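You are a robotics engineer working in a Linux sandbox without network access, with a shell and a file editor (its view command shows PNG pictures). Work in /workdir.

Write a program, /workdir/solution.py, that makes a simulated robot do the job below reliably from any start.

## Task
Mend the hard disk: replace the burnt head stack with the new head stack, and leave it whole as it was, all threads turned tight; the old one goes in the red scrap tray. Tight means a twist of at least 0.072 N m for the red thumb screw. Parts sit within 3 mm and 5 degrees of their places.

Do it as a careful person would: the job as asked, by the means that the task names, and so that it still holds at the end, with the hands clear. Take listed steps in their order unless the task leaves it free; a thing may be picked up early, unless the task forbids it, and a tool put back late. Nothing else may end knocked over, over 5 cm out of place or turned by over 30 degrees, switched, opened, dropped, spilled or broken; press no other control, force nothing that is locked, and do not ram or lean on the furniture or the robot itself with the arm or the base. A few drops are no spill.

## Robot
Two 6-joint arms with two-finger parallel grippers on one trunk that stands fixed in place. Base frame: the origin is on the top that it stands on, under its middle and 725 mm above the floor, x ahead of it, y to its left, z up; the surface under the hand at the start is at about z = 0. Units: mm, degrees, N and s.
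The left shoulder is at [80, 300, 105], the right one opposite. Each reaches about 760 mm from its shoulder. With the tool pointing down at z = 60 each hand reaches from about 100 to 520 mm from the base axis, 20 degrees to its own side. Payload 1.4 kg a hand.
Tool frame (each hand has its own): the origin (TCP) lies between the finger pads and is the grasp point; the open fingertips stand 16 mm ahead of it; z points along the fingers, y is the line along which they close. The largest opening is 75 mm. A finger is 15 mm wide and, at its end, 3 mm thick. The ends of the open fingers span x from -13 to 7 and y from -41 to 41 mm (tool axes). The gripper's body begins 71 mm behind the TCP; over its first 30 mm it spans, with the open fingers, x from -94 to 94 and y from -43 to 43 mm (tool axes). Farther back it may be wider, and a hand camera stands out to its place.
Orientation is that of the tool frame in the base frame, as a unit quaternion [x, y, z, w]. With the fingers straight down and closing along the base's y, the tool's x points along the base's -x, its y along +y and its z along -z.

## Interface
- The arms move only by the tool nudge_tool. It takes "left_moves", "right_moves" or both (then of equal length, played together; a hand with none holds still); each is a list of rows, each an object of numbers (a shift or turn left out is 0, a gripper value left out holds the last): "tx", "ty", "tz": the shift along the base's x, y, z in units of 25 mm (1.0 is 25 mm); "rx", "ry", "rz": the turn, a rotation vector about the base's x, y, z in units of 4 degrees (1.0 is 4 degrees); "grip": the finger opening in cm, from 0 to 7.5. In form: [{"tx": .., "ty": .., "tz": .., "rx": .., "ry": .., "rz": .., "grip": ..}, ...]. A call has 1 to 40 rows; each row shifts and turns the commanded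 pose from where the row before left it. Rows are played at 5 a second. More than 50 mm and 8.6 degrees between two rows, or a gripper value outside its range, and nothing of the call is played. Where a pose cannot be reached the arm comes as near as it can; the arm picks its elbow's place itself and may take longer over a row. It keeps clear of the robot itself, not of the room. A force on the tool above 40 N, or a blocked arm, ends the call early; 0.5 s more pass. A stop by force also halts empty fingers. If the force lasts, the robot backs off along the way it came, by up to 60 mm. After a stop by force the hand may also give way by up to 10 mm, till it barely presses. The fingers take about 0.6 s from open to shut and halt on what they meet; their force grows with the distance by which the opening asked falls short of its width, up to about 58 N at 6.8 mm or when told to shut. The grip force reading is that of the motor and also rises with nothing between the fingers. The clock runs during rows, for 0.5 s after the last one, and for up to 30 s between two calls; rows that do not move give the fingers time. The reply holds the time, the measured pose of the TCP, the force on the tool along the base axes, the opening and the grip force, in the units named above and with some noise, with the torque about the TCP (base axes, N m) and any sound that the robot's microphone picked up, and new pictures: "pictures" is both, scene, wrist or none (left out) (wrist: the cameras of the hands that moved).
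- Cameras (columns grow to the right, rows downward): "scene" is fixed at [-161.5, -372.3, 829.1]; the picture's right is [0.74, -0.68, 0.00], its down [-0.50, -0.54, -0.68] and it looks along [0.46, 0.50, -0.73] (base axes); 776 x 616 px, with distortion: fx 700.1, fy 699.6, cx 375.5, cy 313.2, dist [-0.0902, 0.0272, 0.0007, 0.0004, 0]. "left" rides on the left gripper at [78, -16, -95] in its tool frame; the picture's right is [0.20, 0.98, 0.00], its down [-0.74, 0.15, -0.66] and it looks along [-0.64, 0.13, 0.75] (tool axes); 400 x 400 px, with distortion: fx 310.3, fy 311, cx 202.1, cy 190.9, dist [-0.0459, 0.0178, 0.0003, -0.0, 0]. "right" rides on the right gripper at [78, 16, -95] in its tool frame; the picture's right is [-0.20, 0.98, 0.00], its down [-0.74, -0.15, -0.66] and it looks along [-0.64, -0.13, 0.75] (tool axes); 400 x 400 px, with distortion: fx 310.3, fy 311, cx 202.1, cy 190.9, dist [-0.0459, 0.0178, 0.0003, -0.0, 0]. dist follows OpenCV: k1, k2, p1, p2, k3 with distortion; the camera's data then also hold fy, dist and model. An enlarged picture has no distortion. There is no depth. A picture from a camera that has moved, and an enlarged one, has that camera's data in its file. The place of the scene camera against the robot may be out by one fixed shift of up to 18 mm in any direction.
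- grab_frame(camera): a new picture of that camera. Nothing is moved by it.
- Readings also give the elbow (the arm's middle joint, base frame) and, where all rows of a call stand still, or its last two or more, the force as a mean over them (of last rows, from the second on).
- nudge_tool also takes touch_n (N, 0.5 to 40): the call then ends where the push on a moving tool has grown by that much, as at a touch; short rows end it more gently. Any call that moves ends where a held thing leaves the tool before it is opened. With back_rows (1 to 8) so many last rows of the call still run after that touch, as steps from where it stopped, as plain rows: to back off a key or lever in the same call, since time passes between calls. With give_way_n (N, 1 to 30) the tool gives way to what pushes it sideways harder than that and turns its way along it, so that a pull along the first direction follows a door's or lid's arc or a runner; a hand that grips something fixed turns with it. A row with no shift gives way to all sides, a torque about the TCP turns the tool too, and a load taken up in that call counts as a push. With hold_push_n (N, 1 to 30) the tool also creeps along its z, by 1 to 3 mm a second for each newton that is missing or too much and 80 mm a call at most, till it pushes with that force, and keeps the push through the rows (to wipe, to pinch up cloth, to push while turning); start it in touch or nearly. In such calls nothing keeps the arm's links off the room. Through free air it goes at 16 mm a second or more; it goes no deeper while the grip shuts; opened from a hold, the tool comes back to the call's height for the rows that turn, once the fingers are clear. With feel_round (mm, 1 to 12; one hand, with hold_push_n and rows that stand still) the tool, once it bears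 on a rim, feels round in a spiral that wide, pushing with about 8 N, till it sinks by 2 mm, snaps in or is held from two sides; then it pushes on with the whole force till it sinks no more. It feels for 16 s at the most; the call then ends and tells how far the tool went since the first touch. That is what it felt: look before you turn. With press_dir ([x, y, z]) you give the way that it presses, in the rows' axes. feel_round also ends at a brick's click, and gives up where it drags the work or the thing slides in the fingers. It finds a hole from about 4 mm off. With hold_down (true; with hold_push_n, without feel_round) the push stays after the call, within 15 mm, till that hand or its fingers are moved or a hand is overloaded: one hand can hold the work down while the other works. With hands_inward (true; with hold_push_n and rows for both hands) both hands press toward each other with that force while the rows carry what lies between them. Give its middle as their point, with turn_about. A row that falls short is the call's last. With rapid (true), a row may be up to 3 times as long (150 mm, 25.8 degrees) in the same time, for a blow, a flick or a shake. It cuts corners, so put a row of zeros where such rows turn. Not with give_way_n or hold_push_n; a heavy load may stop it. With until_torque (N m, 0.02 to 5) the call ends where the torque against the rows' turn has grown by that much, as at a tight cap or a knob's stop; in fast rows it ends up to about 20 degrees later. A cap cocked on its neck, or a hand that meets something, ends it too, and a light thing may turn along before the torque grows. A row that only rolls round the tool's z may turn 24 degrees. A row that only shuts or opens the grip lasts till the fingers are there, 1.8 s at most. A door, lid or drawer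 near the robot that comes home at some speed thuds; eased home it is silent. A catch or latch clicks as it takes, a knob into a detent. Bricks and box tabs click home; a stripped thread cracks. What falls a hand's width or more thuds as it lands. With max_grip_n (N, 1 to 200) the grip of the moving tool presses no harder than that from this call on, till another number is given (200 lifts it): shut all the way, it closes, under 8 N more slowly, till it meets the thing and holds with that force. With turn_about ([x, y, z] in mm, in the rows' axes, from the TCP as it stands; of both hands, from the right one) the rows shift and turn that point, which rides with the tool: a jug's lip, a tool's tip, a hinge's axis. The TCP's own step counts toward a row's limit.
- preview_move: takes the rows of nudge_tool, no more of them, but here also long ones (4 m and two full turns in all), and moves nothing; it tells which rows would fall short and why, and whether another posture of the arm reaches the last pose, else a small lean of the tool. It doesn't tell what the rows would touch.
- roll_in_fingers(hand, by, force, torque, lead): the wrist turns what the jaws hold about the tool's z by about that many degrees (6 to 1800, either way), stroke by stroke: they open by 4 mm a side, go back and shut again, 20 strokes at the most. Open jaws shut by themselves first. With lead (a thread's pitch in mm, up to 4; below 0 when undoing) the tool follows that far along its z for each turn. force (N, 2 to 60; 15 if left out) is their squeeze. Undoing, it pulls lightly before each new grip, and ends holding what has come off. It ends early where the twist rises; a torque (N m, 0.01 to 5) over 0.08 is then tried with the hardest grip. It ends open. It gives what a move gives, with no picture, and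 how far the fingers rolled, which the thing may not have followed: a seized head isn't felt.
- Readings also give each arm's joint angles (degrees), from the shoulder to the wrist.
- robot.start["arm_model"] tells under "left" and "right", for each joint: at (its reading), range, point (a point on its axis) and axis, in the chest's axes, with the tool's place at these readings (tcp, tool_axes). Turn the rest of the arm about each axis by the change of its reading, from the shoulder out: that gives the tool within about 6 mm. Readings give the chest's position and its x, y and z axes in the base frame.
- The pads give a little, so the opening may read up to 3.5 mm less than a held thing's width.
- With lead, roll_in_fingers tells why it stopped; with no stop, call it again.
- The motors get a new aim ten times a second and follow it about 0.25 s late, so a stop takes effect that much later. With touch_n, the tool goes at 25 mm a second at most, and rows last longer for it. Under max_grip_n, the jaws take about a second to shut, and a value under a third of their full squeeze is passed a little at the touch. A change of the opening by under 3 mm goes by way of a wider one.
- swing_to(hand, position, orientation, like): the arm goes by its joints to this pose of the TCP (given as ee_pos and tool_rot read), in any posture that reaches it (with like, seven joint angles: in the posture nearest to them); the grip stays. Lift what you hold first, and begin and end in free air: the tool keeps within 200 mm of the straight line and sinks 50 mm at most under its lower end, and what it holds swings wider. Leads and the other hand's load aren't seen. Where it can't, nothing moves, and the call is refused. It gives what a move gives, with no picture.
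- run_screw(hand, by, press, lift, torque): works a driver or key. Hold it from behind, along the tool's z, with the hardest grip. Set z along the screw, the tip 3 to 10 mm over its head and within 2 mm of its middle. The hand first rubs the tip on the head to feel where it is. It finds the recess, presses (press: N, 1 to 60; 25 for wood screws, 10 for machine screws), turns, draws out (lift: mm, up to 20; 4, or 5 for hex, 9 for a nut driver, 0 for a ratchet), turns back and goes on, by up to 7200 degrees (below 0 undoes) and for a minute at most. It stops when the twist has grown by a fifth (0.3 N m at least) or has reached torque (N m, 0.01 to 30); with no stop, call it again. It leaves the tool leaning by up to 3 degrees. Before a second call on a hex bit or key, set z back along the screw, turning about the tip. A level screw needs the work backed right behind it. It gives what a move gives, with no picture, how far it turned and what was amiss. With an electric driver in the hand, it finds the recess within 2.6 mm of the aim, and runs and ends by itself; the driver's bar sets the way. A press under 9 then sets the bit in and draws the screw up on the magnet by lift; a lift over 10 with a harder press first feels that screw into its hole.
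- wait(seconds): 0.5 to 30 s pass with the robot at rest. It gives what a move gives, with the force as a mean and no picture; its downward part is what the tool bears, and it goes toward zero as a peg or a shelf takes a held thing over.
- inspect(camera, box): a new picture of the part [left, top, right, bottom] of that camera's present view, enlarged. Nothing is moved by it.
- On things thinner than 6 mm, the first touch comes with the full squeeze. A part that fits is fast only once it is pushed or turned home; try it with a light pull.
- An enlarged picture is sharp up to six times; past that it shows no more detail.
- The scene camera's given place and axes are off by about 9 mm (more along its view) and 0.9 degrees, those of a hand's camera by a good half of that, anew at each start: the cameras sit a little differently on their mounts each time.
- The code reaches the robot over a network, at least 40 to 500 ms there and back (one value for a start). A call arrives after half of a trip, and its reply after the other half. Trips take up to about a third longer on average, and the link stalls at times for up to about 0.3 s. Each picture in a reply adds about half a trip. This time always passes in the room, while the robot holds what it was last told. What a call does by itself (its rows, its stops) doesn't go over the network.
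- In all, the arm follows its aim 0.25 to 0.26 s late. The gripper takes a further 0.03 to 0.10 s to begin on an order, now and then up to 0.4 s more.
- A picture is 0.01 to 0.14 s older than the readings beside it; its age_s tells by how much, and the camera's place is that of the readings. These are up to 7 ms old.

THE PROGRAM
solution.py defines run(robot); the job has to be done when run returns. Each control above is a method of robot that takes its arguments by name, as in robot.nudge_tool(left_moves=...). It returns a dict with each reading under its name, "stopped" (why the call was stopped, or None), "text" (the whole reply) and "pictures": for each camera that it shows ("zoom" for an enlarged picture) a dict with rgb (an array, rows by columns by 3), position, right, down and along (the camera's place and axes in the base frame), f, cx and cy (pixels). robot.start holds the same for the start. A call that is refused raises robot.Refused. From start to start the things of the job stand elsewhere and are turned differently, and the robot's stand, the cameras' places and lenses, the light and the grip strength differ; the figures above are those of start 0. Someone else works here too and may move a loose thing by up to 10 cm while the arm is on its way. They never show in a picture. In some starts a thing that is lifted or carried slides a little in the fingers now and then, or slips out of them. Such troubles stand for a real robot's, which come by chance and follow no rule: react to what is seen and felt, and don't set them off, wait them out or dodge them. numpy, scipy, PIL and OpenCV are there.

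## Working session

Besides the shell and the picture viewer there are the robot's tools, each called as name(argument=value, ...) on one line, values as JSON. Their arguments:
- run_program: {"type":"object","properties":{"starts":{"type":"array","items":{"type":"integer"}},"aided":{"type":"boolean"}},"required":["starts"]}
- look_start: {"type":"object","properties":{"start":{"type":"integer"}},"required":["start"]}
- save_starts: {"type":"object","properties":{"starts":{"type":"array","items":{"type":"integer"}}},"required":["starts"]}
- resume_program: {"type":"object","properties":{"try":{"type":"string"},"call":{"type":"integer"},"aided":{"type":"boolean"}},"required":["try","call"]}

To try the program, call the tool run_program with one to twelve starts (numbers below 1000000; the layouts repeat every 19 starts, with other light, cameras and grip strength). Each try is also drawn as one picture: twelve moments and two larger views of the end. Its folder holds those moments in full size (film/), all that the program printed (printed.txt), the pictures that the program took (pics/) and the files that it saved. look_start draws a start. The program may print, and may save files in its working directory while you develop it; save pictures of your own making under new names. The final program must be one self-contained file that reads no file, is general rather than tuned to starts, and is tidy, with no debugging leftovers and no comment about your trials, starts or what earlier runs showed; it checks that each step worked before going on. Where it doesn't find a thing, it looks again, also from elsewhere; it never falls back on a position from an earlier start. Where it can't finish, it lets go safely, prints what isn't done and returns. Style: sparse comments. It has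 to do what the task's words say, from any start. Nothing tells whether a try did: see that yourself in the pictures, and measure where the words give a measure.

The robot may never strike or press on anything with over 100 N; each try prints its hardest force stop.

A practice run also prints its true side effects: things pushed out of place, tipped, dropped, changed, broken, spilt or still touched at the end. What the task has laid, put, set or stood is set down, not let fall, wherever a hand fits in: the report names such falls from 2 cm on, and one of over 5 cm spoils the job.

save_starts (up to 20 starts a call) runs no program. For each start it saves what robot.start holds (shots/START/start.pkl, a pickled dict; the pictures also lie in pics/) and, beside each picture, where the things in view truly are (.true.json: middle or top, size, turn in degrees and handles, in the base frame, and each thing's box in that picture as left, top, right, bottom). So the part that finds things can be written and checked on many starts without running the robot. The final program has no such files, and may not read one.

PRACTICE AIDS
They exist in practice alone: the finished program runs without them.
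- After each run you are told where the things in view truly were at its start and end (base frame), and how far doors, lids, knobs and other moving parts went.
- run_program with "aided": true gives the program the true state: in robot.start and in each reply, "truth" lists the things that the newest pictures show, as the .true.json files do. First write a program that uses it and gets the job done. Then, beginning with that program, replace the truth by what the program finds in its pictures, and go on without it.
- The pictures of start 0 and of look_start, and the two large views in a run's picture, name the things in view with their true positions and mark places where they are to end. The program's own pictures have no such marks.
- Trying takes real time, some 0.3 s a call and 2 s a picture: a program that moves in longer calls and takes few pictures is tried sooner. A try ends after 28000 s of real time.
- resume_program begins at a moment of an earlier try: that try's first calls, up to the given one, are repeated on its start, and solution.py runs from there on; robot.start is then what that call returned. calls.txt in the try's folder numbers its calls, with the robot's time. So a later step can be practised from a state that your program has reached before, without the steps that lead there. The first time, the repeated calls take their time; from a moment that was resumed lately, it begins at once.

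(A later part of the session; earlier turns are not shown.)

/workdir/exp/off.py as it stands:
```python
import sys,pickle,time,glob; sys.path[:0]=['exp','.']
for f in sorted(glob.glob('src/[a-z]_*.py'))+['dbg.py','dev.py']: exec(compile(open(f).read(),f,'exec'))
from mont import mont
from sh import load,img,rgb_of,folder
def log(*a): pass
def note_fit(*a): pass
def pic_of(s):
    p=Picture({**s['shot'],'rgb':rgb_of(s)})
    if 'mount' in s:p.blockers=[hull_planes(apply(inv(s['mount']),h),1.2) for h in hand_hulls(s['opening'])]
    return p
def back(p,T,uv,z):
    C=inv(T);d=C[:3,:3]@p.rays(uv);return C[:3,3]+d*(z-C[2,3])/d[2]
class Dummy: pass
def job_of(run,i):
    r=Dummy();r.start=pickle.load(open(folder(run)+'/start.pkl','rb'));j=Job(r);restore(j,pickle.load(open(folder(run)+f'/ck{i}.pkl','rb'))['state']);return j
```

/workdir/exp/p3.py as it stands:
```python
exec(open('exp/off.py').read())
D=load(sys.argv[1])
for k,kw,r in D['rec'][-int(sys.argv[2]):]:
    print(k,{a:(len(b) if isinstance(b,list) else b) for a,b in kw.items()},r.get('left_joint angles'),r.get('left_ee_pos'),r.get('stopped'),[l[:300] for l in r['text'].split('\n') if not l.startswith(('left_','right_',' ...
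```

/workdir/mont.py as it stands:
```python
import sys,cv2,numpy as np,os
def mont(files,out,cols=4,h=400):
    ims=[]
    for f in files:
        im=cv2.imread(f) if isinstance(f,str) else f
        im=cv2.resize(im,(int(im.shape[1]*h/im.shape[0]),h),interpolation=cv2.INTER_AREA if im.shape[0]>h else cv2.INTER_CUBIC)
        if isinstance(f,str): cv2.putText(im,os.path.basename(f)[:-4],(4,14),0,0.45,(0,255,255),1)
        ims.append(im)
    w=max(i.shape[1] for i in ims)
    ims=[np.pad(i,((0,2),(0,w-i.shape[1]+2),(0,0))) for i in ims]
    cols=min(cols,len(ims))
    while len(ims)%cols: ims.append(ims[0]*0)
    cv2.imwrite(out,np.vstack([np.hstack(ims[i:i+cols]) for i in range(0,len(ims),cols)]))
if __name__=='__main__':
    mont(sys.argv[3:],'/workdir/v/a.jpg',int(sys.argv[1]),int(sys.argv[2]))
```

run_program(starts=[0,1,2,3,7,8,10,11,13,17,6,9], aided=true)

```text
start 0: the program ran to its end; ended at 103 s after 56 calls; force stops 0; side effects: none; picture: runs/021_start0/film.png
truly, at the start (base frame, mm): new head stack middle [102.0, 44.0, 7.0], turned 82.0 degrees; hard disk cover middle [260.0, 0.0, 32.0], turned -90.0 degrees; red thumb screw middle [194.0, 44.0, 34.0], turned -90.0 degrees; red thumb screw middle [326.0, 43.0, 34.0], turned -90.0 degrees; red thumb screw middle [194.0, -43.0, 34.0], turned -90.0 degrees; red thumb screw middle [326.0, -44.0, 34.0], turned -90.0 degrees; red scrap tray top [395.0, 160.0, 4.0], turned -90.0 degrees; slim laptop drive middle [415.0, -350.0, 23.0], turned -90.0 degrees; red scrap tray middle [395.0, 160.0, 12.0], turned -90.0 degrees; yellow shock pad middle [410.0, -445.0, 3.0], turned -96.0 degrees; orange sealing frame middle [252.0, -355.0, 7.0], turned -88.0 degrees; screw holder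 middle [290.0, 165.0, 6.0], turned -90.0 degrees; head stack stand middle [208.0, 165.0, 12.0], turned -90.0 degrees; rugged case shell middle [260.0, -520.0, 23.0], turned -90.0 degrees; portable drive leaflet middle [584.0, -520.0, 133.0], turned -90.0 degrees; hard disk leaflet middle [573.0, -45.0, 133.0], turned -89.0 degrees
truly, at the end (base frame, mm): new head stack middle [102.0, 44.0, 7.0], turned 82.0 degrees; hard disk cover middle [260.0, 0.0, 32.0], turned -90.0 degrees; red thumb screw middle [194.0, 44.0, 34.0], turned -90.0 degrees; red thumb screw middle [326.0, 43.0, 34.0], turned -90.0 degrees; red thumb screw middle [194.0, -43.0, 34.0], turned -90.0 degrees; red thumb screw middle [326.0, -44.0, 34.0], turned -90.0 degrees; red scrap tray top [395.0, 160.0, 4.0], turned -90.0 degrees; folded teal t-shirt middle [224.0, 578.0, 29.0], turned -89.0 degrees; folded teal t-shirt middle [231.0, 581.0, 9.0], turned -91.0 degrees; rugged case lid middle [252.0, -685.0, 6.0], turned -92.0 degrees; rugged case shell middle [260.0, -520.0, 23.0], turned -90.0 degrees; orange sealing frame middle [252.0, -355.0, 7.0], turned -88.0 degrees; yellow shock pad middle [410.0, -445.0, 3.0], turned -96.0 degrees; slim laptop drive middle [415.0, -350.0, 23.0], turned -90.0 degrees; portable drive leaflet middle [584.0, -520.0, 133.0], turned -90.0 degrees

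start 1: the program ran to its end; ended at 114 s after 56 calls; force stops 0; side effects: none; picture: runs/021_start1/film.png
truly, at the start (base frame, mm): new head stack middle [314.0, 104.0, 7.0], turned -176.0 degrees; hard disk cover middle [310.0, 0.0, 32.0], turned -90.0 degrees; red thumb screw middle [244.0, 44.0, 34.0], turned -90.0 degrees; red thumb screw middle [376.0, 43.0, 34.0], turned -90.0 degrees; red thumb screw middle [244.0, -43.0, 34.0], turned -90.0 degrees; red thumb screw middle [376.0, -44.0, 34.0], turned -90.0 degrees; red scrap tray top [445.0, 160.0, 4.0], turned -90.0 degrees; slim laptop drive middle [465.0, -350.0, 23.0], turned -90.0 degrees; orange sealing frame middle [302.0, -355.0, 7.0], turned -88.0 degrees; screw holder middle [340.0, 165.0, 6.0], turned -90.0 degrees; red scrap tray middle [445.0, 160.0, 12.0], turned -90.0 degrees; yellow shock pad middle [460.0, -445.0, 3.0], turned -96.0 degrees; head stack stand middle [258.0, 165.0, 12.0], turned -90.0 degrees; bridge board middle [440.0, -520.0, 8.0], turned -85.0 degrees; hard disk leaflet middle [629.0, 80.0, 133.0], turned -90.0 degrees; hard disk body middle [310.0, 0.0, 17.0], turned -90.0 degrees
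truly, at the end (base frame, mm): new head stack middle [314.0, 104.0, 7.0], turned -176.0 degrees; hard disk cover middle [310.0, 0.0, 32.0], turned -90.0 degrees; red thumb screw middle [244.0, 44.0, 34.0], turned -90.0 degrees; red thumb screw middle [376.0, 43.0, 34.0], turned -90.0 degrees; red thumb screw middle [244.0, -43.0, 34.0], turned -90.0 degrees; red thumb screw middle [376.0, -44.0, 34.0], turned -90.0 degrees; red scrap tray top [445.0, 160.0, 4.0], turned -90.0 degrees; folded teal t-shirt middle [274.0, 578.0, 29.0], turned -89.0 degrees; folded teal t-shirt middle [281.0, 581.0, 9.0], turned -91.0 degrees; rugged case shell middle [310.0, -520.0, 23.0], turned -90.0 degrees; rugged case lid middle [302.0, -685.0, 6.0], turned -92.0 degrees; orange sealing frame middle [302.0, -355.0, 7.0], turned -88.0 degrees; slim laptop drive middle [465.0, -350.0, 23.0], turned -90.0 degrees; portable drive leaflet middle [634.0, -520.0, 133.0], turned -90.0 degrees

start 2: the program ran to its end; ended at 101 s after 52 calls; force stops 0; side effects: none; picture: runs/021_start2/film.png
truly, at the start (base frame, mm): new head stack middle [90.0, 79.0, 12.0], turned 1.0 degrees; hard disk cover middle [260.0, 0.0, 32.0], turned -90.0 degrees; red thumb screw middle [194.0, 44.0, 34.0], turned -90.0 degrees; red thumb screw middle [326.0, 43.0, 34.0], turned -90.0 degrees; red thumb screw middle [194.0, -43.0, 34.0], turned -90.0 degrees; red thumb screw middle [326.0, -44.0, 34.0], turned -90.0 degrees; red scrap tray top [403.0, 46.0, 4.0], turned -95.0 degrees; slim laptop drive middle [415.0, -350.0, 23.0], turned -90.0 degrees; yellow shock pad middle [410.0, -445.0, 3.0], turned -96.0 degrees; orange sealing frame middle [252.0, -355.0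, 7.0], turned -88.0 degrees; screw holder middle [290.0, 165.0, 6.0], turned -90.0 degrees; red scrap tray middle [403.0, 46.0, 12.0], turned -95.0 degrees; portable drive leaflet middle [584.0, -520.0, 133.0], turned -90.0 degrees; hard disk leaflet middle [589.0, 25.0, 133.0], turned -91.0 degrees; hard disk body middle [260.0, 0.0, 17.0], turned -90.0 degrees; folded teal t-shirt middle [224.0, 578.0, 29.0], turned -89.0 degrees
truly, at the end (base frame, mm): new head stack middle [90.0, 79.0, 12.0], turned 1.0 degrees; hard disk cover middle [260.0, 0.0, 32.0], turned -90.0 degrees; red thumb screw middle [194.0, 44.0, 34.0], turned -90.0 degrees; red thumb screw middle [326.0, 43.0, 34.0], turned -90.0 degrees; red thumb screw middle [194.0, -43.0, 34.0], turned -90.0 degrees; red thumb screw middle [326.0, -44.0, 34.0], turned -90.0 degrees; red scrap tray top [403.0, 46.0, 4.0], turned -95.0 degrees; folded teal t-shirt middle [224.0, 578.0, 29.0], turned -89.0 degrees; folded teal t-shirt middle [231.0, 581.0, 9.0], turned -91.0 degrees; rugged case shell middle [260.0, -520.0, 23.0], turned -90.0 degrees; rugged case lid middle [252.0, -685.0, 6.0], turned -92.0 degrees; orange sealing frame middle [252.0, -355.0, 7.0], turned -88.0 degrees; slim laptop drive middle [415.0, -350.0, 23.0], turned -90.0 degrees; portable drive leaflet middle [584.0, -520.0, 133.0], turned -90.0 degrees

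start 3: the program ran to its end; ended at 103 s after 56 calls; force stops 0; side effects: none; picture: runs/021_start3/film.png
truly, at the start (base frame, mm): new head stack middle [267.0, -53.0, 7.0], turned -31.0 degrees; hard disk cover middle [260.0, 100.0, 32.0], turned -90.0 degrees; red thumb screw middle [194.0, 144.0, 34.0], turned -90.0 degrees; red thumb screw middle [326.0, 143.0, 34.0], turned -90.0 degrees; red thumb screw middle [194.0, 57.0, 34.0], turned -90.0 degrees; red thumb screw middle [326.0, 56.0, 34.0], turned -90.0 degrees; red scrap tray top [419.0, 122.0, 4.0], turned 93.0 degrees; slim laptop drive middle [415.0, -250.0, 23.0], turned -90.0 degrees; drive rest middle [415.0, -250.0, 9.0], turned -90.0 degrees; yellow shock pad middle [410.0, -345.0, 3.0], turned -96.0 degrees; screw holder middle [290.0, 265.0, 6.0], turned -90.0 degrees; bridge board middle [390.0, -420.0, 8.0], turned -85.0 degrees; orange sealing frame middle [252.0, -255.0, 7.0], turned -88.0 degrees; red scrap tray middle [419.0, 122.0, 12.0], turned 93.0 degrees; rugged case shell middle [260.0, -420.0, 23.0], turned -90.0 degrees; head stack stand middle [208.0, 265.0, 12.0], turned -90.0 degrees
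truly, at the end (base frame, mm): new head stack middle [267.0, -53.0, 7.0], turned -31.0 degrees; hard disk cover middle [260.0, 100.0, 32.0], turned -90.0 degrees; red thumb screw middle [194.0, 144.0, 34.0], turned -90.0 degrees; red thumb screw middle [326.0, 143.0, 34.0], turned -90.0 degrees; red thumb screw middle [194.0, 57.0, 34.0], turned -90.0 degrees; red thumb screw middle [326.0, 56.0, 34.0], turned -90.0 degrees; red scrap tray top [419.0, 122.0, 4.0], turned 93.0 degrees; folded teal t-shirt middle [224.0, 678.0, 29.0], turned -89.0 degrees; folded teal t-shirt middle [231.0, 681.0, 9.0], turned -91.0 degrees; rugged case lid middle [252.0, -585.0, 6.0], turned -92.0 degrees; rugged case shell middle [260.0, -420.0, 23.0], turned -90.0 degrees; bridge board middle [390.0, -420.0, 8.0], turned -85.0 degrees; head stack stand middle [208.0, 265.0, 12.0], turned -90.0 degrees; yellow shock pad middle [410.0, -345.0, 3.0], turned -96.0 degrees; screw holder middle [290.0, 265.0, 6.0], turned -90.0 degrees; orange sealing frame middle [252.0, -255.0, 7.0], turned -88.0 degrees

start 7: the program ran to its end; ended at 99 s after 54 calls; force stops 0; side effects: none; picture: runs/021_start7/film.png
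truly, at the start (base frame, mm): new head stack middle [278.0, 132.0, 13.0], turned -90.0 degrees; hard disk cover middle [260.0, 0.0, 32.0], turned -90.0 degrees; red thumb screw middle [194.0, 44.0, 34.0], turned -90.0 degrees; red thumb screw middle [326.0, 43.0, 34.0], turned -90.0 degrees; red thumb screw middle [194.0, -43.0, 34.0], turned -90.0 degrees; red thumb screw middle [326.0, -44.0, 34.0], turned -90.0 degrees; red scrap tray top [395.0, 160.0, 4.0], turned -90.0 degrees; slim laptop drive middle [415.0, -350.0, 23.0], turned -90.0 degrees; red scrap tray middle [395.0, 160.0, 12.0], turned -90.0 degrees; yellow shock pad middle [410.0, -445.0, 3.0], turned -96.0 degrees; orange sealing frame middle [252.0, -355.0, 7.0], turned -88.0 degrees; screw holder middle [299.0, 156.0, 6.0], turned -87.0 degrees; head stack stand middle [208.0, 165.0, 12.0], turned -90.0 degrees; bridge board middle [390.0, -520.0, 8.0], turned -85.0 degrees; rugged case shell middle [260.0, -520.0, 23.0], turned -90.0 degrees; portable drive leaflet middle [584.0, -520.0, 133.0], turned -90.0 degrees
truly, at the end (base frame, mm): new head stack middle [278.0, 132.0, 13.0], turned -90.0 degrees; hard disk cover middle [260.0, 0.0, 32.0], turned -90.0 degrees; red thumb screw middle [194.0, 44.0, 34.0], turned -90.0 degrees; red thumb screw middle [326.0, 43.0, 34.0], turned -90.0 degrees; red thumb screw middle [194.0, -43.0, 34.0], turned -90.0 degrees; red thumb screw middle [326.0, -44.0, 34.0], turned -90.0 degrees; red scrap tray top [395.0, 160.0, 4.0], turned -90.0 degrees; folded teal t-shirt middle [224.0, 578.0, 29.0], turned -89.0 degrees; folded teal t-shirt middle [231.0, 581.0, 9.0], turned -91.0 degrees; rugged case lid middle [252.0, -685.0, 6.0], turned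 -92.0 degrees; rugged case shell middle [260.0, -520.0, 23.0], turned -90.0 degrees; orange sealing frame middle [252.0, -355.0, 7.0], turned -88.0 degrees; yellow shock pad middle [410.0, -445.0, 3.0], turned -96.0 degrees; slim laptop drive middle [415.0, -350.0, 23.0], turned -90.0 degrees; portable drive leaflet middle [584.0, -520.0, 133.0], turned -90.0 degrees

start 8: the program ran to its end; ended at 86 s after 50 calls; force stops 0; side effects: none; picture: runs/021_start8/film.png
truly, at the start (base frame, mm): new head stack middle [312.0, 300.0, 9.0], turned 88.0 degrees; hard disk cover middle [310.0, 100.0, 32.0], turned -90.0 degrees; red thumb screw middle [244.0, 144.0, 34.0], turned -90.0 degrees; red thumb screw middle [376.0, 143.0, 34.0], turned -90.0 degrees; red thumb screw middle [244.0, 57.0, 34.0], turned -90.0 degrees; red thumb screw middle [376.0, 56.0, 34.0], turned -90.0 degrees; red scrap tray top [445.0, 260.0, 4.0], turned -90.0 degrees; red scrap tray middle [445.0, 260.0, 12.0], turned -90.0 degrees; screw holder middle [340.0, 265.0, 6.0], turned -90.0 degrees; slim laptop drive middle [465.0, -250.0, 23.0], turned -90.0 degrees; drive rest middle [465.0, -250.0, 9.0], turned -90.0 degrees; yellow shock pad middle [460.0, -345.0, 3.0], turned -96.0 degrees; orange sealing frame middle [302.0, -255.0, 7.0], turned -88.0 degrees; bridge board middle [440.0, -420.0, 8.0], turned -85.0 degrees; head stack stand middle [258.0, 265.0, 12.0], turned -90.0 degrees; rugged case shell middle [310.0, -420.0, 23.0], turned -90.0 degrees
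truly, at the end (base frame, mm): new head stack middle [312.0, 300.0, 9.0], turned 88.0 degrees; hard disk cover middle [310.0, 100.0, 32.0], turned -90.0 degrees; red thumb screw middle [244.0, 144.0, 34.0], turned -90.0 degrees; red thumb screw middle [376.0, 143.0, 34.0], turned -90.0 degrees; red thumb screw middle [244.0, 57.0, 34.0], turned -90.0 degrees; red thumb screw middle [376.0, 56.0, 34.0], turned -90.0 degrees; red scrap tray top [445.0, 260.0, 4.0], turned -90.0 degrees; folded teal t-shirt middle [274.0, 678.0, 29.0], turned -89.0 degrees; folded teal t-shirt middle [281.0, 681.0, 9.0], turned -91.0 degrees; rugged case lid middle [302.0, -585.0, 6.0], turned -92.0 degrees; head stack stand middle [258.0, 265.0, 12.0], turned -90.0 degrees; orange sealing frame middle [302.0, -255.0, 7.0], turned -88.0 degrees; screw holder middle [340.0, 265.0, 6.0], turned -90.0 degrees

start 10: the program ran to its end; ended at 94 s after 52 calls; force stops 0; side effects: none; picture: runs/021_start10/film.png
truly, at the start (base frame, mm): new head stack middle [412.0, -51.0, 7.0], turned -128.0 degrees; hard disk cover middle [260.0, 0.0, 32.0], turned -90.0 degrees; red thumb screw middle [194.0, 44.0, 34.0], turned -90.0 degrees; red thumb screw middle [326.0, 43.0, 34.0], turned -90.0 degrees; red thumb screw middle [194.0, -43.0, 34.0], turned -90.0 degrees; red thumb screw middle [326.0, -44.0, 34.0], turned -90.0 degrees; red scrap tray top [395.0, 160.0, 4.0], turned -90.0 degrees; slim laptop drive middle [415.0, -350.0, 23.0], turned -90.0 degrees; drive rest middle [415.0, -350.0, 9.0], turned -90.0 degrees; red scrap tray middle [395.0, 160.0, 12.0], turned -90.0 degrees; yellow shock pad middle [410.0, -445.0, 3.0], turned -96.0 degrees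; orange sealing frame middle [252.0, -355.0, 7.0], turned -88.0 degrees; screw holder middle [290.0, 165.0, 6.0], turned -90.0 degrees; head stack stand middle [208.0, 165.0, 12.0], turned -90.0 degrees; bridge board middle [390.0, -520.0, 8.0], turned -85.0 degrees; hard disk leaflet middle [570.0, -62.0, 133.0], turned -89.0 degrees
truly, at the end (base frame, mm): new head stack middle [412.0, -51.0, 7.0], turned -128.0 degrees; hard disk cover middle [260.0, 0.0, 32.0], turned -90.0 degrees; red thumb screw middle [194.0, 44.0, 34.0], turned -90.0 degrees; red thumb screw middle [326.0, 43.0, 34.0], turned -90.0 degrees; red thumb screw middle [194.0, -43.0, 34.0], turned -90.0 degrees; red thumb screw middle [326.0, -44.0, 34.0], turned -90.0 degrees; red scrap tray top [395.0, 160.0, 4.0], turned -90.0 degrees; rugged case lid middle [252.0, -685.0, 6.0], turned -92.0 degrees; rugged case shell middle [260.0, -520.0, 23.0], turned -90.0 degrees; bridge board middle [390.0, -520.0, 8.0], turned -85.0 degrees; orange sealing frame middle [252.0, -355.0, 7.0], turned -88.0 degrees; yellow shock pad middle [410.0, -445.0, 3.0], turned -96.0 degrees; slim laptop drive middle [415.0, -350.0, 23.0], turned -90.0 degrees; drive rest middle [415.0, -350.0, 9.0], turned -90.0 degrees; portable drive leaflet middle [584.0, -520.0, 133.0], turned -90.0 degrees

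start 11: the program ran to its end; ended at 86 s after 50 calls; force stops 0; side effects: none; picture: runs/021_start11/film.png
truly, at the start (base frame, mm): new head stack middle [379.0, 244.0, 19.0], turned -10.0 degrees; hard disk cover middle [310.0, 50.0, 32.0], turned -90.0 degrees; red thumb screw middle [244.0, 94.0, 34.0], turned -90.0 degrees; red thumb screw middle [376.0, 93.0, 34.0], turned -90.0 degrees; red thumb screw middle [244.0, 7.0, 34.0], turned -90.0 degrees; red thumb screw middle [376.0, 6.0, 34.0], turned -90.0 degrees; red scrap tray top [470.0, 121.0, 4.0], turned 90.0 degrees; screw holder middle [386.0, 256.0, 6.0], turned -88.0 degrees; slim laptop drive middle [465.0, -300.0, 23.0], turned -90.0 degrees; orange sealing frame middle [302.0, -305.0, 7.0], turned -88.0 degrees; yellow shock pad middle [460.0, -395.0, 3.0], turned -96.0 degrees; head stack stand middle [258.0, 215.0, 12.0], turned -90.0 degrees; red scrap tray middle [470.0, 121.0, 12.0], turned 90.0 degrees; bridge board middle [440.0, -470.0, 8.0], turned -85.0 degrees; rugged case shell middle [310.0, -470.0, 23.0], turned -90.0 degrees; hard disk body middle [310.0, 50.0, 17.0], turned -90.0 degrees
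truly, at the end (base frame, mm): new head stack middle [379.0, 244.0, 19.0], turned -10.0 degrees; hard disk cover middle [310.0, 50.0, 32.0], turned -90.0 degrees; red thumb screw middle [244.0, 94.0, 34.0], turned -90.0 degrees; red thumb screw middle [376.0, 93.0, 34.0], turned -90.0 degrees; red thumb screw middle [244.0, 7.0, 34.0], turned -90.0 degrees; red thumb screw middle [376.0, 6.0, 34.0], turned -90.0 degrees; red scrap tray top [470.0, 121.0, 4.0], turned 90.0 degrees; folded teal t-shirt middle [274.0, 628.0, 29.0], turned -89.0 degrees; folded teal t-shirt middle [281.0, 631.0, 9.0], turned -91.0 degrees; rugged case lid middle [302.0, -635.0, 6.0], turned -92.0 degrees; orange sealing frame middle [302.0, -305.0, 7.0], turned -88.0 degrees; head stack stand middle [258.0, 215.0, 12.0], turned -90.0 degrees; screw holder middle [386.0, 256.0, 6.0], turned -88.0 degrees; slim laptop drive middle [465.0, -300.0, 23.0], turned -90.0 degrees; drive rest middle [465.0, -300.0, 9.0], turned -90.0 degrees

start 13: the program ran to its end; ended at 104 s after 52 calls; force stops 0; side effects: none; picture: runs/021_start13/film.png
truly, at the start (base frame, mm): new head stack middle [362.0, -147.0, 7.0], turned 78.0 degrees; hard disk cover middle [260.0, 0.0, 32.0], turned -90.0 degrees; red thumb screw middle [194.0, 44.0, 34.0], turned -90.0 degrees; red thumb screw middle [326.0, 43.0, 34.0], turned -90.0 degrees; red thumb screw middle [194.0, -43.0, 34.0], turned -90.0 degrees; red thumb screw middle [326.0, -44.0, 34.0], turned -90.0 degrees; red scrap tray top [395.0, 160.0, 4.0], turned -90.0 degrees; slim laptop drive middle [415.0, -350.0, 23.0], turned -90.0 degrees; drive rest middle [415.0, -350.0, 9.0], turned -90.0 degrees;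 red scrap tray middle [395.0, 160.0, 12.0], turned -90.0 degrees; yellow shock pad middle [410.0, -445.0, 3.0], turned -96.0 degrees; orange sealing frame middle [252.0, -355.0, 7.0], turned -88.0 degrees; screw holder middle [290.0, 165.0, 6.0], turned -90.0 degrees; bridge board middle [390.0, -520.0, 8.0], turned -85.0 degrees; head stack stand middle [208.0, 165.0, 12.0], turned -90.0 degrees; rugged case shell middle [260.0, -520.0, 23.0], turned -90.0 degrees
truly, at the end (base frame, mm): new head stack middle [362.0, -147.0, 7.0], turned 78.0 degrees; hard disk cover middle [260.0, 0.0, 32.0], turned -90.0 degrees; red thumb screw middle [194.0, 44.0, 34.0], turned -90.0 degrees; red thumb screw middle [326.0, 43.0, 34.0], turned -90.0 degrees; red thumb screw middle [194.0, -43.0, 34.0], turned -90.0 degrees; red thumb screw middle [326.0, -44.0, 34.0], turned -90.0 degrees; folded teal t-shirt middle [224.0, 578.0, 29.0], turned -89.0 degrees; rugged case lid middle [252.0, -685.0, 6.0], turned -92.0 degrees; rugged case shell middle [260.0, -520.0, 23.0], turned -90.0 degrees; bridge board middle [390.0, -520.0, 8.0], turned -85.0 degrees; orange sealing frame middle [252.0, -355.0, 7.0], turned -88.0 degrees; yellow shock pad middle [410.0, -445.0, 3.0], turned -96.0 degrees; slim laptop drive middle [415.0, -350.0, 23.0], turned -90.0 degrees; drive rest middle [415.0, -350.0, 9.0], turned -90.0 degrees; portable drive leaflet middle [584.0, -520.0, 133.0], turned -90.0 degrees

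start 17: the program ran to its end; ended at 44 s after 30 calls; force stops 0; side effects: none; picture: runs/021_start17/film.png
truly, at the start (base frame, mm): new head stack middle [130.0, 192.0, 9.0], turned -112.0 degrees; hard disk cover middle [260.0, 0.0, 32.0], turned -90.0 degrees; red thumb screw middle [194.0, 44.0, 34.0], turned -90.0 degrees; red thumb screw middle [326.0, 43.0, 34.0], turned -90.0 degrees; red thumb screw middle [194.0, -43.0, 34.0], turned -90.0 degrees; red thumb screw middle [326.0, -44.0, 34.0], turned -90.0 degrees; red scrap tray top [395.0, 160.0, 4.0], turned -90.0 degrees; slim laptop drive middle [415.0, -350.0, 23.0], turned -90.0 degrees; drive rest middle [415.0, -350.0, 9.0], turned -90.0 degrees; red scrap tray middle [395.0, 160.0, 12.0], turned -90.0 degrees; yellow shock pad middle [410.0, -445.0, 3.0], turned -96.0 degrees; orange sealing frame middle [252.0, -355.0, 7.0], turned -88.0 degrees; screw holder middle [290.0, 165.0, 6.0], turned -90.0 degrees; hard disk leaflet middle [571.0, 98.0, 133.0], turned -92.0 degrees; bridge board middle [390.0, -520.0, 8.0], turned -85.0 degrees; rugged case shell middle [260.0, -520.0, 23.0], turned -90.0 degrees
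truly, at the end (base frame, mm): new head stack middle [130.0, 192.0, 9.0], turned -112.0 degrees; hard disk cover middle [260.0, 0.0, 32.0], turned -90.0 degrees; red thumb screw middle [194.0, 44.0, 34.0], turned -90.0 degrees; red thumb screw middle [326.0, 43.0, 34.0], turned -90.0 degrees; red thumb screw middle [194.0, -43.0, 34.0], turned -90.0 degrees; red thumb screw middle [326.0, -44.0, 34.0], turned -90.0 degrees; red scrap tray top [395.0, 160.0, 4.0], turned -90.0 degrees; head stack stand middle [167.0, 143.0, 12.0], turned -95.0 degrees; rugged case lid middle [252.0, -685.0, 6.0], turned -92.0 degrees; rugged case shell middle [260.0, -520.0, 23.0], turned -90.0 degrees; screw holder middle [290.0, 165.0, 6.0], turned -90.0 degrees; hard disk body middle [260.0, 0.0, 17.0], turned -90.0 degrees; bridge board middle [390.0, -520.0, 8.0], turned -85.0 degrees; red scrap tray middle [395.0, 160.0, 12.0], turned -90.0 degrees; orange sealing frame middle [252.0, -355.0, 7.0], turned -88.0 degrees; yellow shock pad middle [410.0, -445.0, 3.0], turned -96.0 degrees
The left arm could not be given its pose anew: it found no way there; nothing moved
EXC travel
    self.follow(path)
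    ~~~~~~~~~~~^^^^^^
  File "solution.py", line 671, in follow
    self.play(aims[i:i + 40], path[:-2][i:i + 38])
    ~~~~~~~~~^^^^^^^^^^^^^^^^^^^^^^^^^^^^^^^^^^^^^
  File "solution.py", line 641, in play
    raise Failure(reason)
<run_path>.Failure: the arm fell short

start 6: the program ran to its end; ended at 98 s after 56 calls; force stops 0; side effects: none; picture: runs/021_start6/film.png
truly, at the start (base frame, mm): new head stack middle [290.0, -95.0, 7.0], turned 11.0 degrees; hard disk cover middle [210.0, 0.0, 32.0], turned -90.0 degrees; red thumb screw middle [144.0, 44.0, 34.0], turned -90.0 degrees; red thumb screw middle [276.0, 43.0, 34.0], turned -90.0 degrees; red thumb screw middle [144.0, -43.0, 34.0], turned -90.0 degrees; red thumb screw middle [276.0, -44.0, 34.0], turned -90.0 degrees; red scrap tray top [345.0, 160.0, 4.0], turned -90.0 degrees; slim laptop drive middle [365.0, -350.0, 23.0], turned -90.0 degrees; red scrap tray middle [345.0, 160.0, 12.0], turned -90.0 degrees; screw holder middle [240.0, 165.0, 6.0], turned -90.0 degrees; orange sealing frame middle [202.0, -355.0, 7.0], turned -88.0 degrees; portable drive leaflet middle [534.0, -520.0, 133.0], turned -90.0 degrees; hard disk leaflet middle [517.0, 25.0, 133.0], turned -90.0 degrees; head stack stand middle [158.0, 165.0, 12.0], turned -90.0 degrees; rugged case shell middle [210.0, -520.0, 23.0], turned -90.0 degrees; hard disk body middle [210.0, 0.0, 17.0], turned -90.0 degrees
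truly, at the end (base frame, mm): new head stack middle [290.0, -95.0, 7.0], turned 11.0 degrees; hard disk cover middle [210.0, 0.0, 32.0], turned -90.0 degrees; red thumb screw middle [144.0, 44.0, 34.0], turned -90.0 degrees; red thumb screw middle [276.0, 43.0, 34.0], turned -90.0 degrees; red thumb screw middle [144.0, -43.0, 34.0], turned -90.0 degrees; red thumb screw middle [276.0, -44.0, 34.0], turned -90.0 degrees; red scrap tray top [345.0, 160.0, 4.0], turned -90.0 degrees; folded teal t-shirt middle [174.0, 578.0, 29.0], turned -89.0 degrees; folded teal t-shirt middle [181.0, 581.0, 9.0], turned -91.0 degrees; rugged case lid middle [202.0, -685.0, 6.0], turned -92.0 degrees; rugged case shell middle [210.0, -520.0, 23.0], turned -90.0 degrees; bridge board middle [340.0, -520.0, 8.0], turned -85.0 degrees; yellow shock pad middle [360.0, -445.0, 3.0], turned -96.0 degrees; orange sealing frame middle [202.0, -355.0, 7.0], turned -88.0 degrees; slim laptop drive middle [365.0, -350.0, 23.0], turned -90.0 degrees; portable drive leaflet middle [534.0, -520.0, 133.0], turned -90.0 degrees

start 9: the program ran to its end; ended at 90 s after 52 calls; force stops 0; side effects: none; picture: runs/021_start9/film.png
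truly, at the start (base frame, mm): new head stack middle [307.0, 166.0, 7.0], turned 92.0 degrees; hard disk cover middle [310.0, 50.0, 32.0], turned -90.0 degrees; red thumb screw middle [244.0, 94.0, 34.0], turned -90.0 degrees; red thumb screw middle [376.0, 93.0, 34.0], turned -90.0 degrees; red thumb screw middle [244.0, 7.0, 34.0], turned -90.0 degrees; red scrap tray top [445.0, 210.0, 4.0], turned -90.0 degrees; slim laptop drive middle [465.0, -300.0, 23.0], turned -90.0 degrees; red scrap tray middle [445.0, 210.0, 12.0], turned -90.0 degrees; screw holder middle [340.0, 215.0, 6.0], turned -90.0 degrees; orange sealing frame middle [302.0, -305.0, 7.0], turned -88.0 degrees; yellow shock pad middle [460.0, -395.0, 3.0], turned -96.0 degrees; head stack stand middle [258.0, 215.0, 12.0], turned -90.0 degrees; bridge board middle [440.0, -470.0, 8.0], turned -85.0 degrees; rugged case shell middle [310.0, -470.0, 23.0], turned -90.0 degrees; hard disk body middle [310.0, 50.0, 17.0], turned -90.0 degrees; portable drive leaflet middle [634.0, -470.0, 133.0], turned -90.0 degrees
truly, at the end (base frame, mm): new head stack middle [307.0, 166.0, 7.0], turned 92.0 degrees; hard disk cover middle [310.0, 50.0, 32.0], turned -90.0 degrees; red thumb screw middle [244.0, 94.0, 34.0], turned -90.0 degrees; red thumb screw middle [376.0, 93.0, 34.0], turned -90.0 degrees; red thumb screw middle [244.0, 7.0, 34.0], turned -90.0 degrees; red thumb screw middle [376.0, 6.0, 34.0], turned -90.0 degrees; red scrap tray top [445.0, 210.0, 4.0], turned -90.0 degrees; folded teal t-shirt middle [274.0, 628.0, 29.0], turned -89.0 degrees; folded teal t-shirt middle [281.0, 631.0, 9.0], turned -91.0 degrees; rugged case lid middle [302.0, -635.0, 6.0], turned -92.0 degrees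; rugged case shell middle [310.0, -470.0, 23.0], turned -90.0 degrees; orange sealing frame middle [302.0, -305.0, 7.0], turned -88.0 degrees; yellow shock pad middle [460.0, -395.0, 3.0], turned -96.0 degrees; head stack stand middle [258.0, 215.0, 12.0], turned -90.0 degrees; screw holder middle [340.0, 215.0, 6.0], turned -90.0 degrees; slim laptop drive middle [465.0, -300.0, 23.0], turned -90.0 degrees
```

```bash
cd /workdir; for n in 0 17 13 ; do echo == $n; cut -c1-170 runs/021_start$n/log.txt | head -18; done; grep -h "mount\|unreach\|no truth" runs/021_*/log.txt | awk '{printf "%s %s %s; ", $1,$2,$(NF-1)}'; python3 exp/p3.py 21.17 3; python3 sh.py 4 400 $(for n in 0 1 2 3 6 7 8 9 10 11 13 17; do echo 21.$n 4p; done)
```

```text
== 0
mount left [ 1.21 -0.96  0.98 -0.01 -0.12 -0.19] 0.97 #1
mount right [-1.56  4.44 -2.43 -0.   -0.16  0.04] 0.94 #3
  spot disk [(0.78, array([276.,  13.])), (0.67, array([277.,  13.])), (0.33, array([235.,  13.])), (0.32, array([418., 208.])), (0.31, array([436., 162.]))] #10
  measure scene disk 0.84 388 [-13.58 -12.21  26.7    0.91  -0.28  -0.11] #11
[262.78   0.97  26.7 ] -0.11 [{'name': 'hard disk cover', 'centre': [260.0, 0.0, 32.0], 'size': [102.0, 147.0, 35.0], 'yaw': -90.0, 'tilt': 0, 'foot_top_z': [14.0, 49.0]}
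  measure left disk 0.73 264 [-4.27 -5.07 -1.02 -0.89  0.41  4.29] #12
[258.5  -4.1   0. ] #12
  sight left 0.8 286 [-1.39  0.35 -0.86 -0.83  0.66  4.23] #13
  sight left 0.7 231 [-0.82 -0.33 -0.76 -0.07  0.19 -0.13] #14
  sight left 0.74 272 [-0.55 -0.26  0.71 -0.31 -0.06  0.05] #15
base [ 0.37  1.43 -0.15  0.55 -0.62 -0.69] #15
  spot disk [(0.75, array([276.,  14.])), (0.31, array([234.,  14.])), (0.23, array([319.,  35.]))] #23
  measure scene disk 0.83 384 [-13.51 -12.71  26.74   0.9   -0.28  -0.11] #24
  sight right 0.72 248 [ 1.92 -1.57 -3.   -0.86  1.92  2.58] #25
  sight right 0.6 203 [-0.9   1.15 -0.67  0.11 -0.11  0.11] #26
  sight right 0.68 200 [-2.06  2.07 -0.46  0.02  0.1   0.41] #27
STEP 1 end calls 56 clock 102.5 #30
END clock 102.5 cpu 6.75 #30
== 17
mount left [ 0.44 -0.22 -6.82  0.15  0.02  0.29] 0.97 #1
mount right [ 4.13  0.34  3.71 -0.13 -0.14 -0.58] 0.97 #3
  spot disk [(0.78, array([242.,  17.])), (0.34, array([326., 173.])), (0.29, array([411., 169.])), (0.28, array([ 89., 137.])), (0.27, array([199.,  20.]))] #10
  measure scene disk 0.85 389 [ 6.16  6.97 -8.66 -0.22  0.93  0.69] #11
[247.84  23.7   -8.66] 0.69 [{'name': 'hard disk cover', 'centre': [260.0, 0.0, 32.0], 'size': [102.0, 147.0, 35.0], 'yaw': -90.0, 'tilt': 0, 'foot_top_z': [14.0, 49.0]}]
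  measure left disk 0.82 347 [ 13.79 -16.51  -2.11   1.11   0.95   1.2 ] #12
[261.83   7.36   0.  ] #12
  sight left 0.71 270 [-1.04 -1.8  -1.77  0.76  0.97  0.99] #13
  sight left 0.68 233 [-0.64 -0.65 -0.85  0.53 -0.1  -0.17] #14
  sight left 0.73 275 [-1.29 -0.33  0.42 -0.19  0.05  0.13] #15
base [-2.44  4.11 -0.62 -0.13 -0.6   0.43] #15
Traceback (most recent call last):
  File "solution.py", line 1054, in run
    main(job)
    ~~~~^^^^^
  File "solution.py", line 1083, in main
    h.travel(T);h.zoom(P,r);SHOTS[-1].update(tag=name,P=P)
    ~~~~~~~~^^^
== 13
mount left [ 2.08 -5.41 -4.98 -0.11  0.39  0.63] 0.97 #1
mount right [ 1.68 -0.11 -0.1  -0.15 -0.19 -0.31] 0.96 #3
  spot disk [(0.78, array([298., -15.])), (0.29, array([213., -15.])), (0.28, array([429., 169.])), (0.28, array([426.,  81.])), (0.27, array([259., -15.]))] #10
  measure scene disk 0.85 388 [-17.19  24.16  24.72  -0.54  -0.51   0.39] #11
[280.48   8.93  24.72] 0.39 [{'name': 'hard disk cover', 'centre': [260.0, 0.0, 32.0], 'size': [102.0, 147.0, 35.0], 'yaw': -90.0, 'tilt': 0, 'foot_top_z': [14.0, 49.0]}]
  measure left disk 0.82 273 [-24.63  -6.71  -1.13  -0.88   3.06  -2.03] #12
[255.89   2.05   0.  ] #12
  sight left 0.85 328 [-1.43 -0.8  -2.48 -0.7   3.65 -2.37] #13
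  sight left 0.7 252 [ 0.03 -0.37  0.09  0.09 -0.4  -0.1 ] #14
  sight left 0.74 283 [ 0.39  0.08  0.23 -0.31 -0.    0.32] #15
base [-8.05  0.14 -0.94  0.04 -0.84  0.26] #15
unreachable left new head stack 100 #16
unreachable left new head stack -100 #16
  spot disk [(0.79, array([302., -16.])), (0.3, array([256., -16.])), (0.29, array([210., -19.]))] #21
  measure scene disk 0.83 381 [-22.23  25.33  25.41  -0.51  -0.46   0.39] #22
  sight right 0.68 250 [ 5.31  0.86 -2.69 -0.55 -1.15 -4.05] #23
  sight right 0.64 221 [-0.95  0.72  0.16 -0.04 -0.68  0.14] #24
  sight right 0.76 233 [-2.19  2.24 -1.07 -0.02  0.19  0.46] #25
mount left 0.97; mount right 0.94; mount left 0.98; mount right 0.97; mount left 0.98; mount right 0.98; unreachable left 100; unreachable left -100; mount left 1.0; mount right 1.0; unreachable right 0; unreachable right 100; unreachable right -100; mount left 0.97; mount right 0.96; unreachable left 100; unreachable left -100; mount left 0.97; mount right 0.97; mount left 0.98; mount right 0.98; no truth stand; mount left 1.0; mount right 0.91; mount left 0.98; mount right 0.99; mount left 0.97; mount right 0.95; unreachable right 100; mount left 1.0; mount right 1.0; unreachable right 0; unreachable right 100; unreachable right -100; mount left 1.0; mount right 1.0; unreachable right 100; unreachable right -100; nudge_tool {'left_moves': 17, 'rapid': True} [40.2, -31.2, 0.0, 136.7, 75.9, 92.9, 86.1] [133.8, 191.2, 81.2] None ["left joints allow a turn about the tool's z of: [210.0, -10.0]"]
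inspect {'camera': 'left', 'box': 4} None None None ['2.12 times; it has an f, cx and cy of its own']
nudge_tool {'left_moves': 22, 'rapid': True} [48.1, -33.1, 0.0, 136.6, 75.9, 93.4, 68.1] [113.2, 194.4, 84.8] None ["left hand out of reach, approached as far as the arm can: row 5 (row 5: the arm would meet the robot's body; short by 10.0 mm and 17.0 degrees)", "left joints allow a turn about the tool's z of: [80.0, -10.0]"]
```

View /workdir/v/a.jpg

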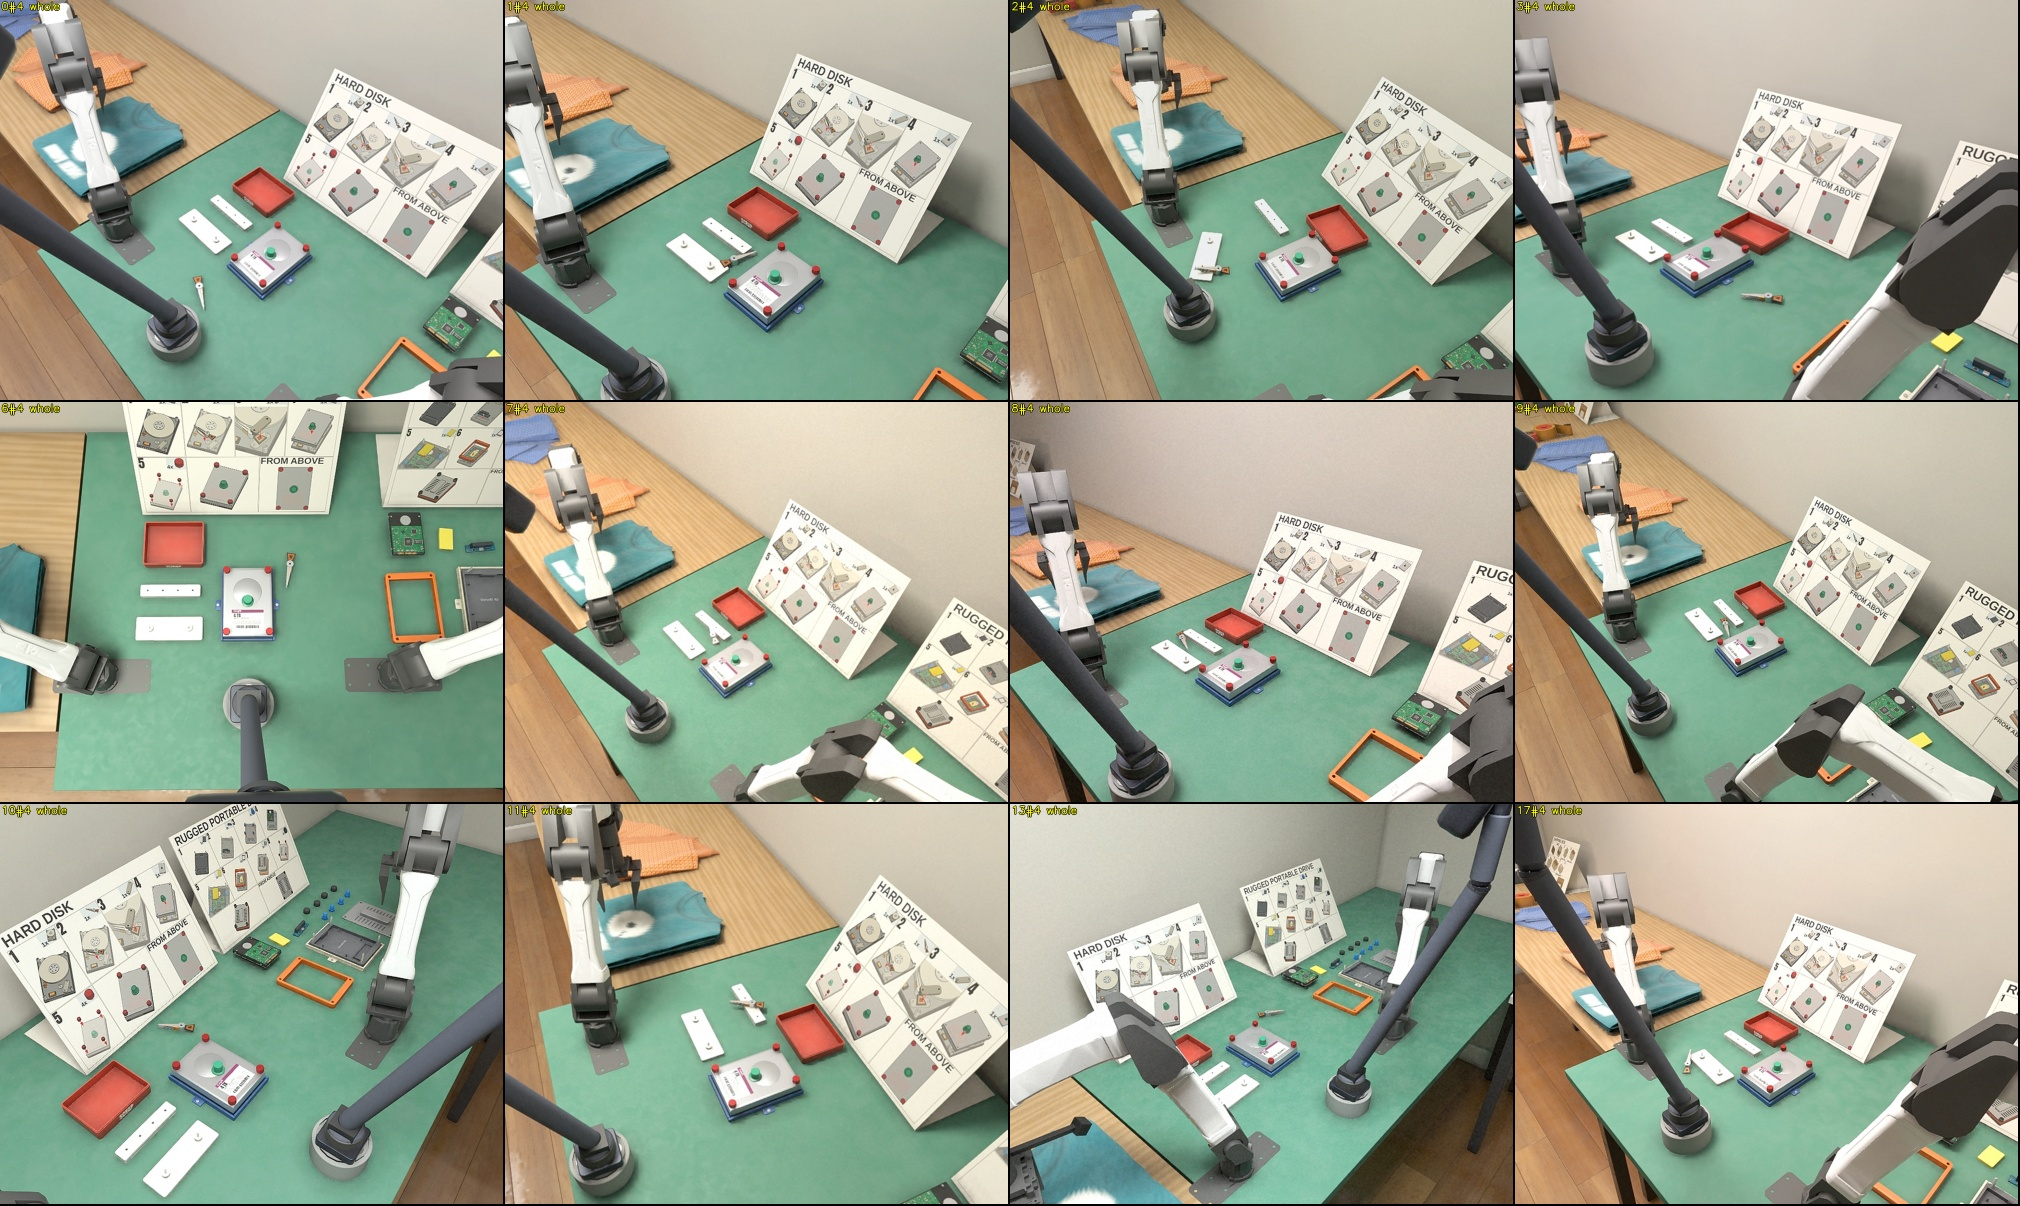

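```bash
cd /workdir && grep -l preview exp/*.py; cat exp/e16.py | head -30; head -c 1500 runs/019_start0/log.txt; python3 sh.py 6 330 $(for n in 1 2 7 8 11; do echo 21.$n 16:19p; done) 21.17 16:18p 21.0 16p 19:23p 21.9 16:18p
```

```text
exp/e13.py
exp/e16.py
import re
def rows_of(poses): return [dict(zip(("tx","ty","tz","rx","ry","rz"),np.r_[(q[:3,3]-p[:3,3])/25,rotv(q@inv(p))/4].tolist())) for p,q in zip(poses,poses[1:])]
def pushed(b,T,F,pt):
    q=b.kin.solve(T,b.posture(T),b.kin.read);T,J=b.kin.read(q);Jz=np.degrees(J[2])+np.cross(J[3:].T,T[:3,2]*pt)[:,2];return b.kin.read(q+F*Jz/STIFFNESS)[0]
def main(robot):
    a=Arm(robot,'left');b=Arm(robot,'right');a.grip(41);b.grip(0,10);PIV=flat_pose(-40,-8,0,69)
    C=[('S',[18,-2,25],41,-43,112,0),('S',[18,-2,25],41,-43,112,-20),('S',[18,-2,25],41,-65,120,-20),('S',[18,-2,25],45,-80,125,-25)]
    for ll in (-20,-30):
        C+=[('A',[-50,-45.5,14],52,-97,90,ll),('B',[-66,-43.5,28.5],56,-109,92,ll),('B',[-66,-43.5,28.5],50,-95,85,ll),('D',[-18,-45,14],54,-84,113,ll),('D',[-22,-45,14],50,-70,100,ll),('B',[-66,-43.5,28.5],47,-113,-75,ll)]
    for name,p,th,ph,ps,ll in C:
        out=[]
        for c in ((210,0),(260,100),(310,0),(310,100)):
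            W=flat_pose(*c,0)
            A=W@PIV@pose([-20,0,26],rotz(180)@DOWN@rotm([0,ll,0]))@pose([0,0,-10]);B=W@pose(p,rotz(ph)@rotm([0,th,0])@rotz(ps)@DOWN)@pose([0,0,-TIP])
            for fa,fb in ((0,0),(0,-15),(10,-15)):
                try:
                    A1,B1=pushed(a,A,fa,10),pushed(b,B,fb,TIP);ds=[60,30,20,10,0,-10,-20,-30,-40]
                    t=robot.preview_move(left_moves=rows_of([a.kin.home]+[A1]*(len(ds)+1)),right_moves=rows_of([b.kin.home]*2+[shifted(B1,heading(-60)*d) for d in ds]))['text']
                    m=re.search(r'(left|right) hand would fall short: row (\d+)[^(]*\(row \d+: ([^;]*)',t)
                    out.append('ok' if not m else f"{m[1][0]}{([99,99]+ds)[int(m[2])]}{m[3][-4:]}")
                    if m and 'arm' not in m[3][-4:] and c==(310,0) and not fb:log(t[:200])
                except Exception as e: out.append('-')
            out.append('|')
        log(name,th,ph,ps,ll,*out)
S 41 -43 112 0 ok r-40 arm r-10 arm | r-40 arm r10 arm r30 arm | r60 arm r60 arm r60 arm | - - - |
S 41 -43 112 -20 ok ok ok | r-40 arm r-30 arm r-20 arm | r-30 arm r-10 arm r30 arm | - - - |
S 41 -65 120 -20 r-30 arm r-20 arm r-20 arm | r-10 arm r-10 arm r-10 arm | r-20 arm r-10 arm r-10 arm | r-10 arm r-10 arm r-10 arm |
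S 45 -80 125 -25 r-20 arm r-20 arm r-30 arm | r-30 arm r-20 arm r-30 arm | r-20 arm r-10 arm r-20 arm | r-20 arm r-20 arm r-30 arm |
A 52 -97 90 -20 ok r-40 arm r-30 arm | ok r-30 arm r-30 arm | ok ok r-40 arm | ok r-40 arm r-30 arm |
B 56 -109 92 -20 - - - | ok r-20body r-20body | ok ok ok | ok ok ok |
B 50 -95 85 -20 r-20 arm r-40 arm r-20 arm | ok r-30 arm r-20 arm | ok ok r-30 arm | ok r-30 arm r-20 arm |
D 54 -84 113 -20 ok r20body r20body | ok ok ok | ok ok ok | ok ok ok |
D 50 -70 100 -20 ok ok ok | ok ok ok | r-40 arm r-40 arm ok | ok ok ok |
right hand would fall short: row 2 (row 2: joint 6 at its end (1 is at the shoulder); short by 10.0 mm and 8.0 degrees; another posture of the arm reaches the last pose)
B 47 -113 -75 -20 r-40body r60body r60body | ok r-20body r-20body | r60der) r60der) r60der) | ok ok ok |
A 52 -97 90 -30 ok ok ok | ok ok ok | ok ok ok | ok ok ok |
B 56 -109 92 -30 - - - | ok r-20body r-20body | ok ok ok | ok ok ok |
B 50 -95 85 -30 ok ok ok | ok ok ok | ok ok r-40 arm | ok ok ok |
D 54 -84 113 -30 ok r20body r20body | ok ok ok | ok ok ok | ok ok ok |
D 50 -70 100 -30 ok ok ok | ok ok ok | ok ok ok | ok ok ok |
right hand woul
```

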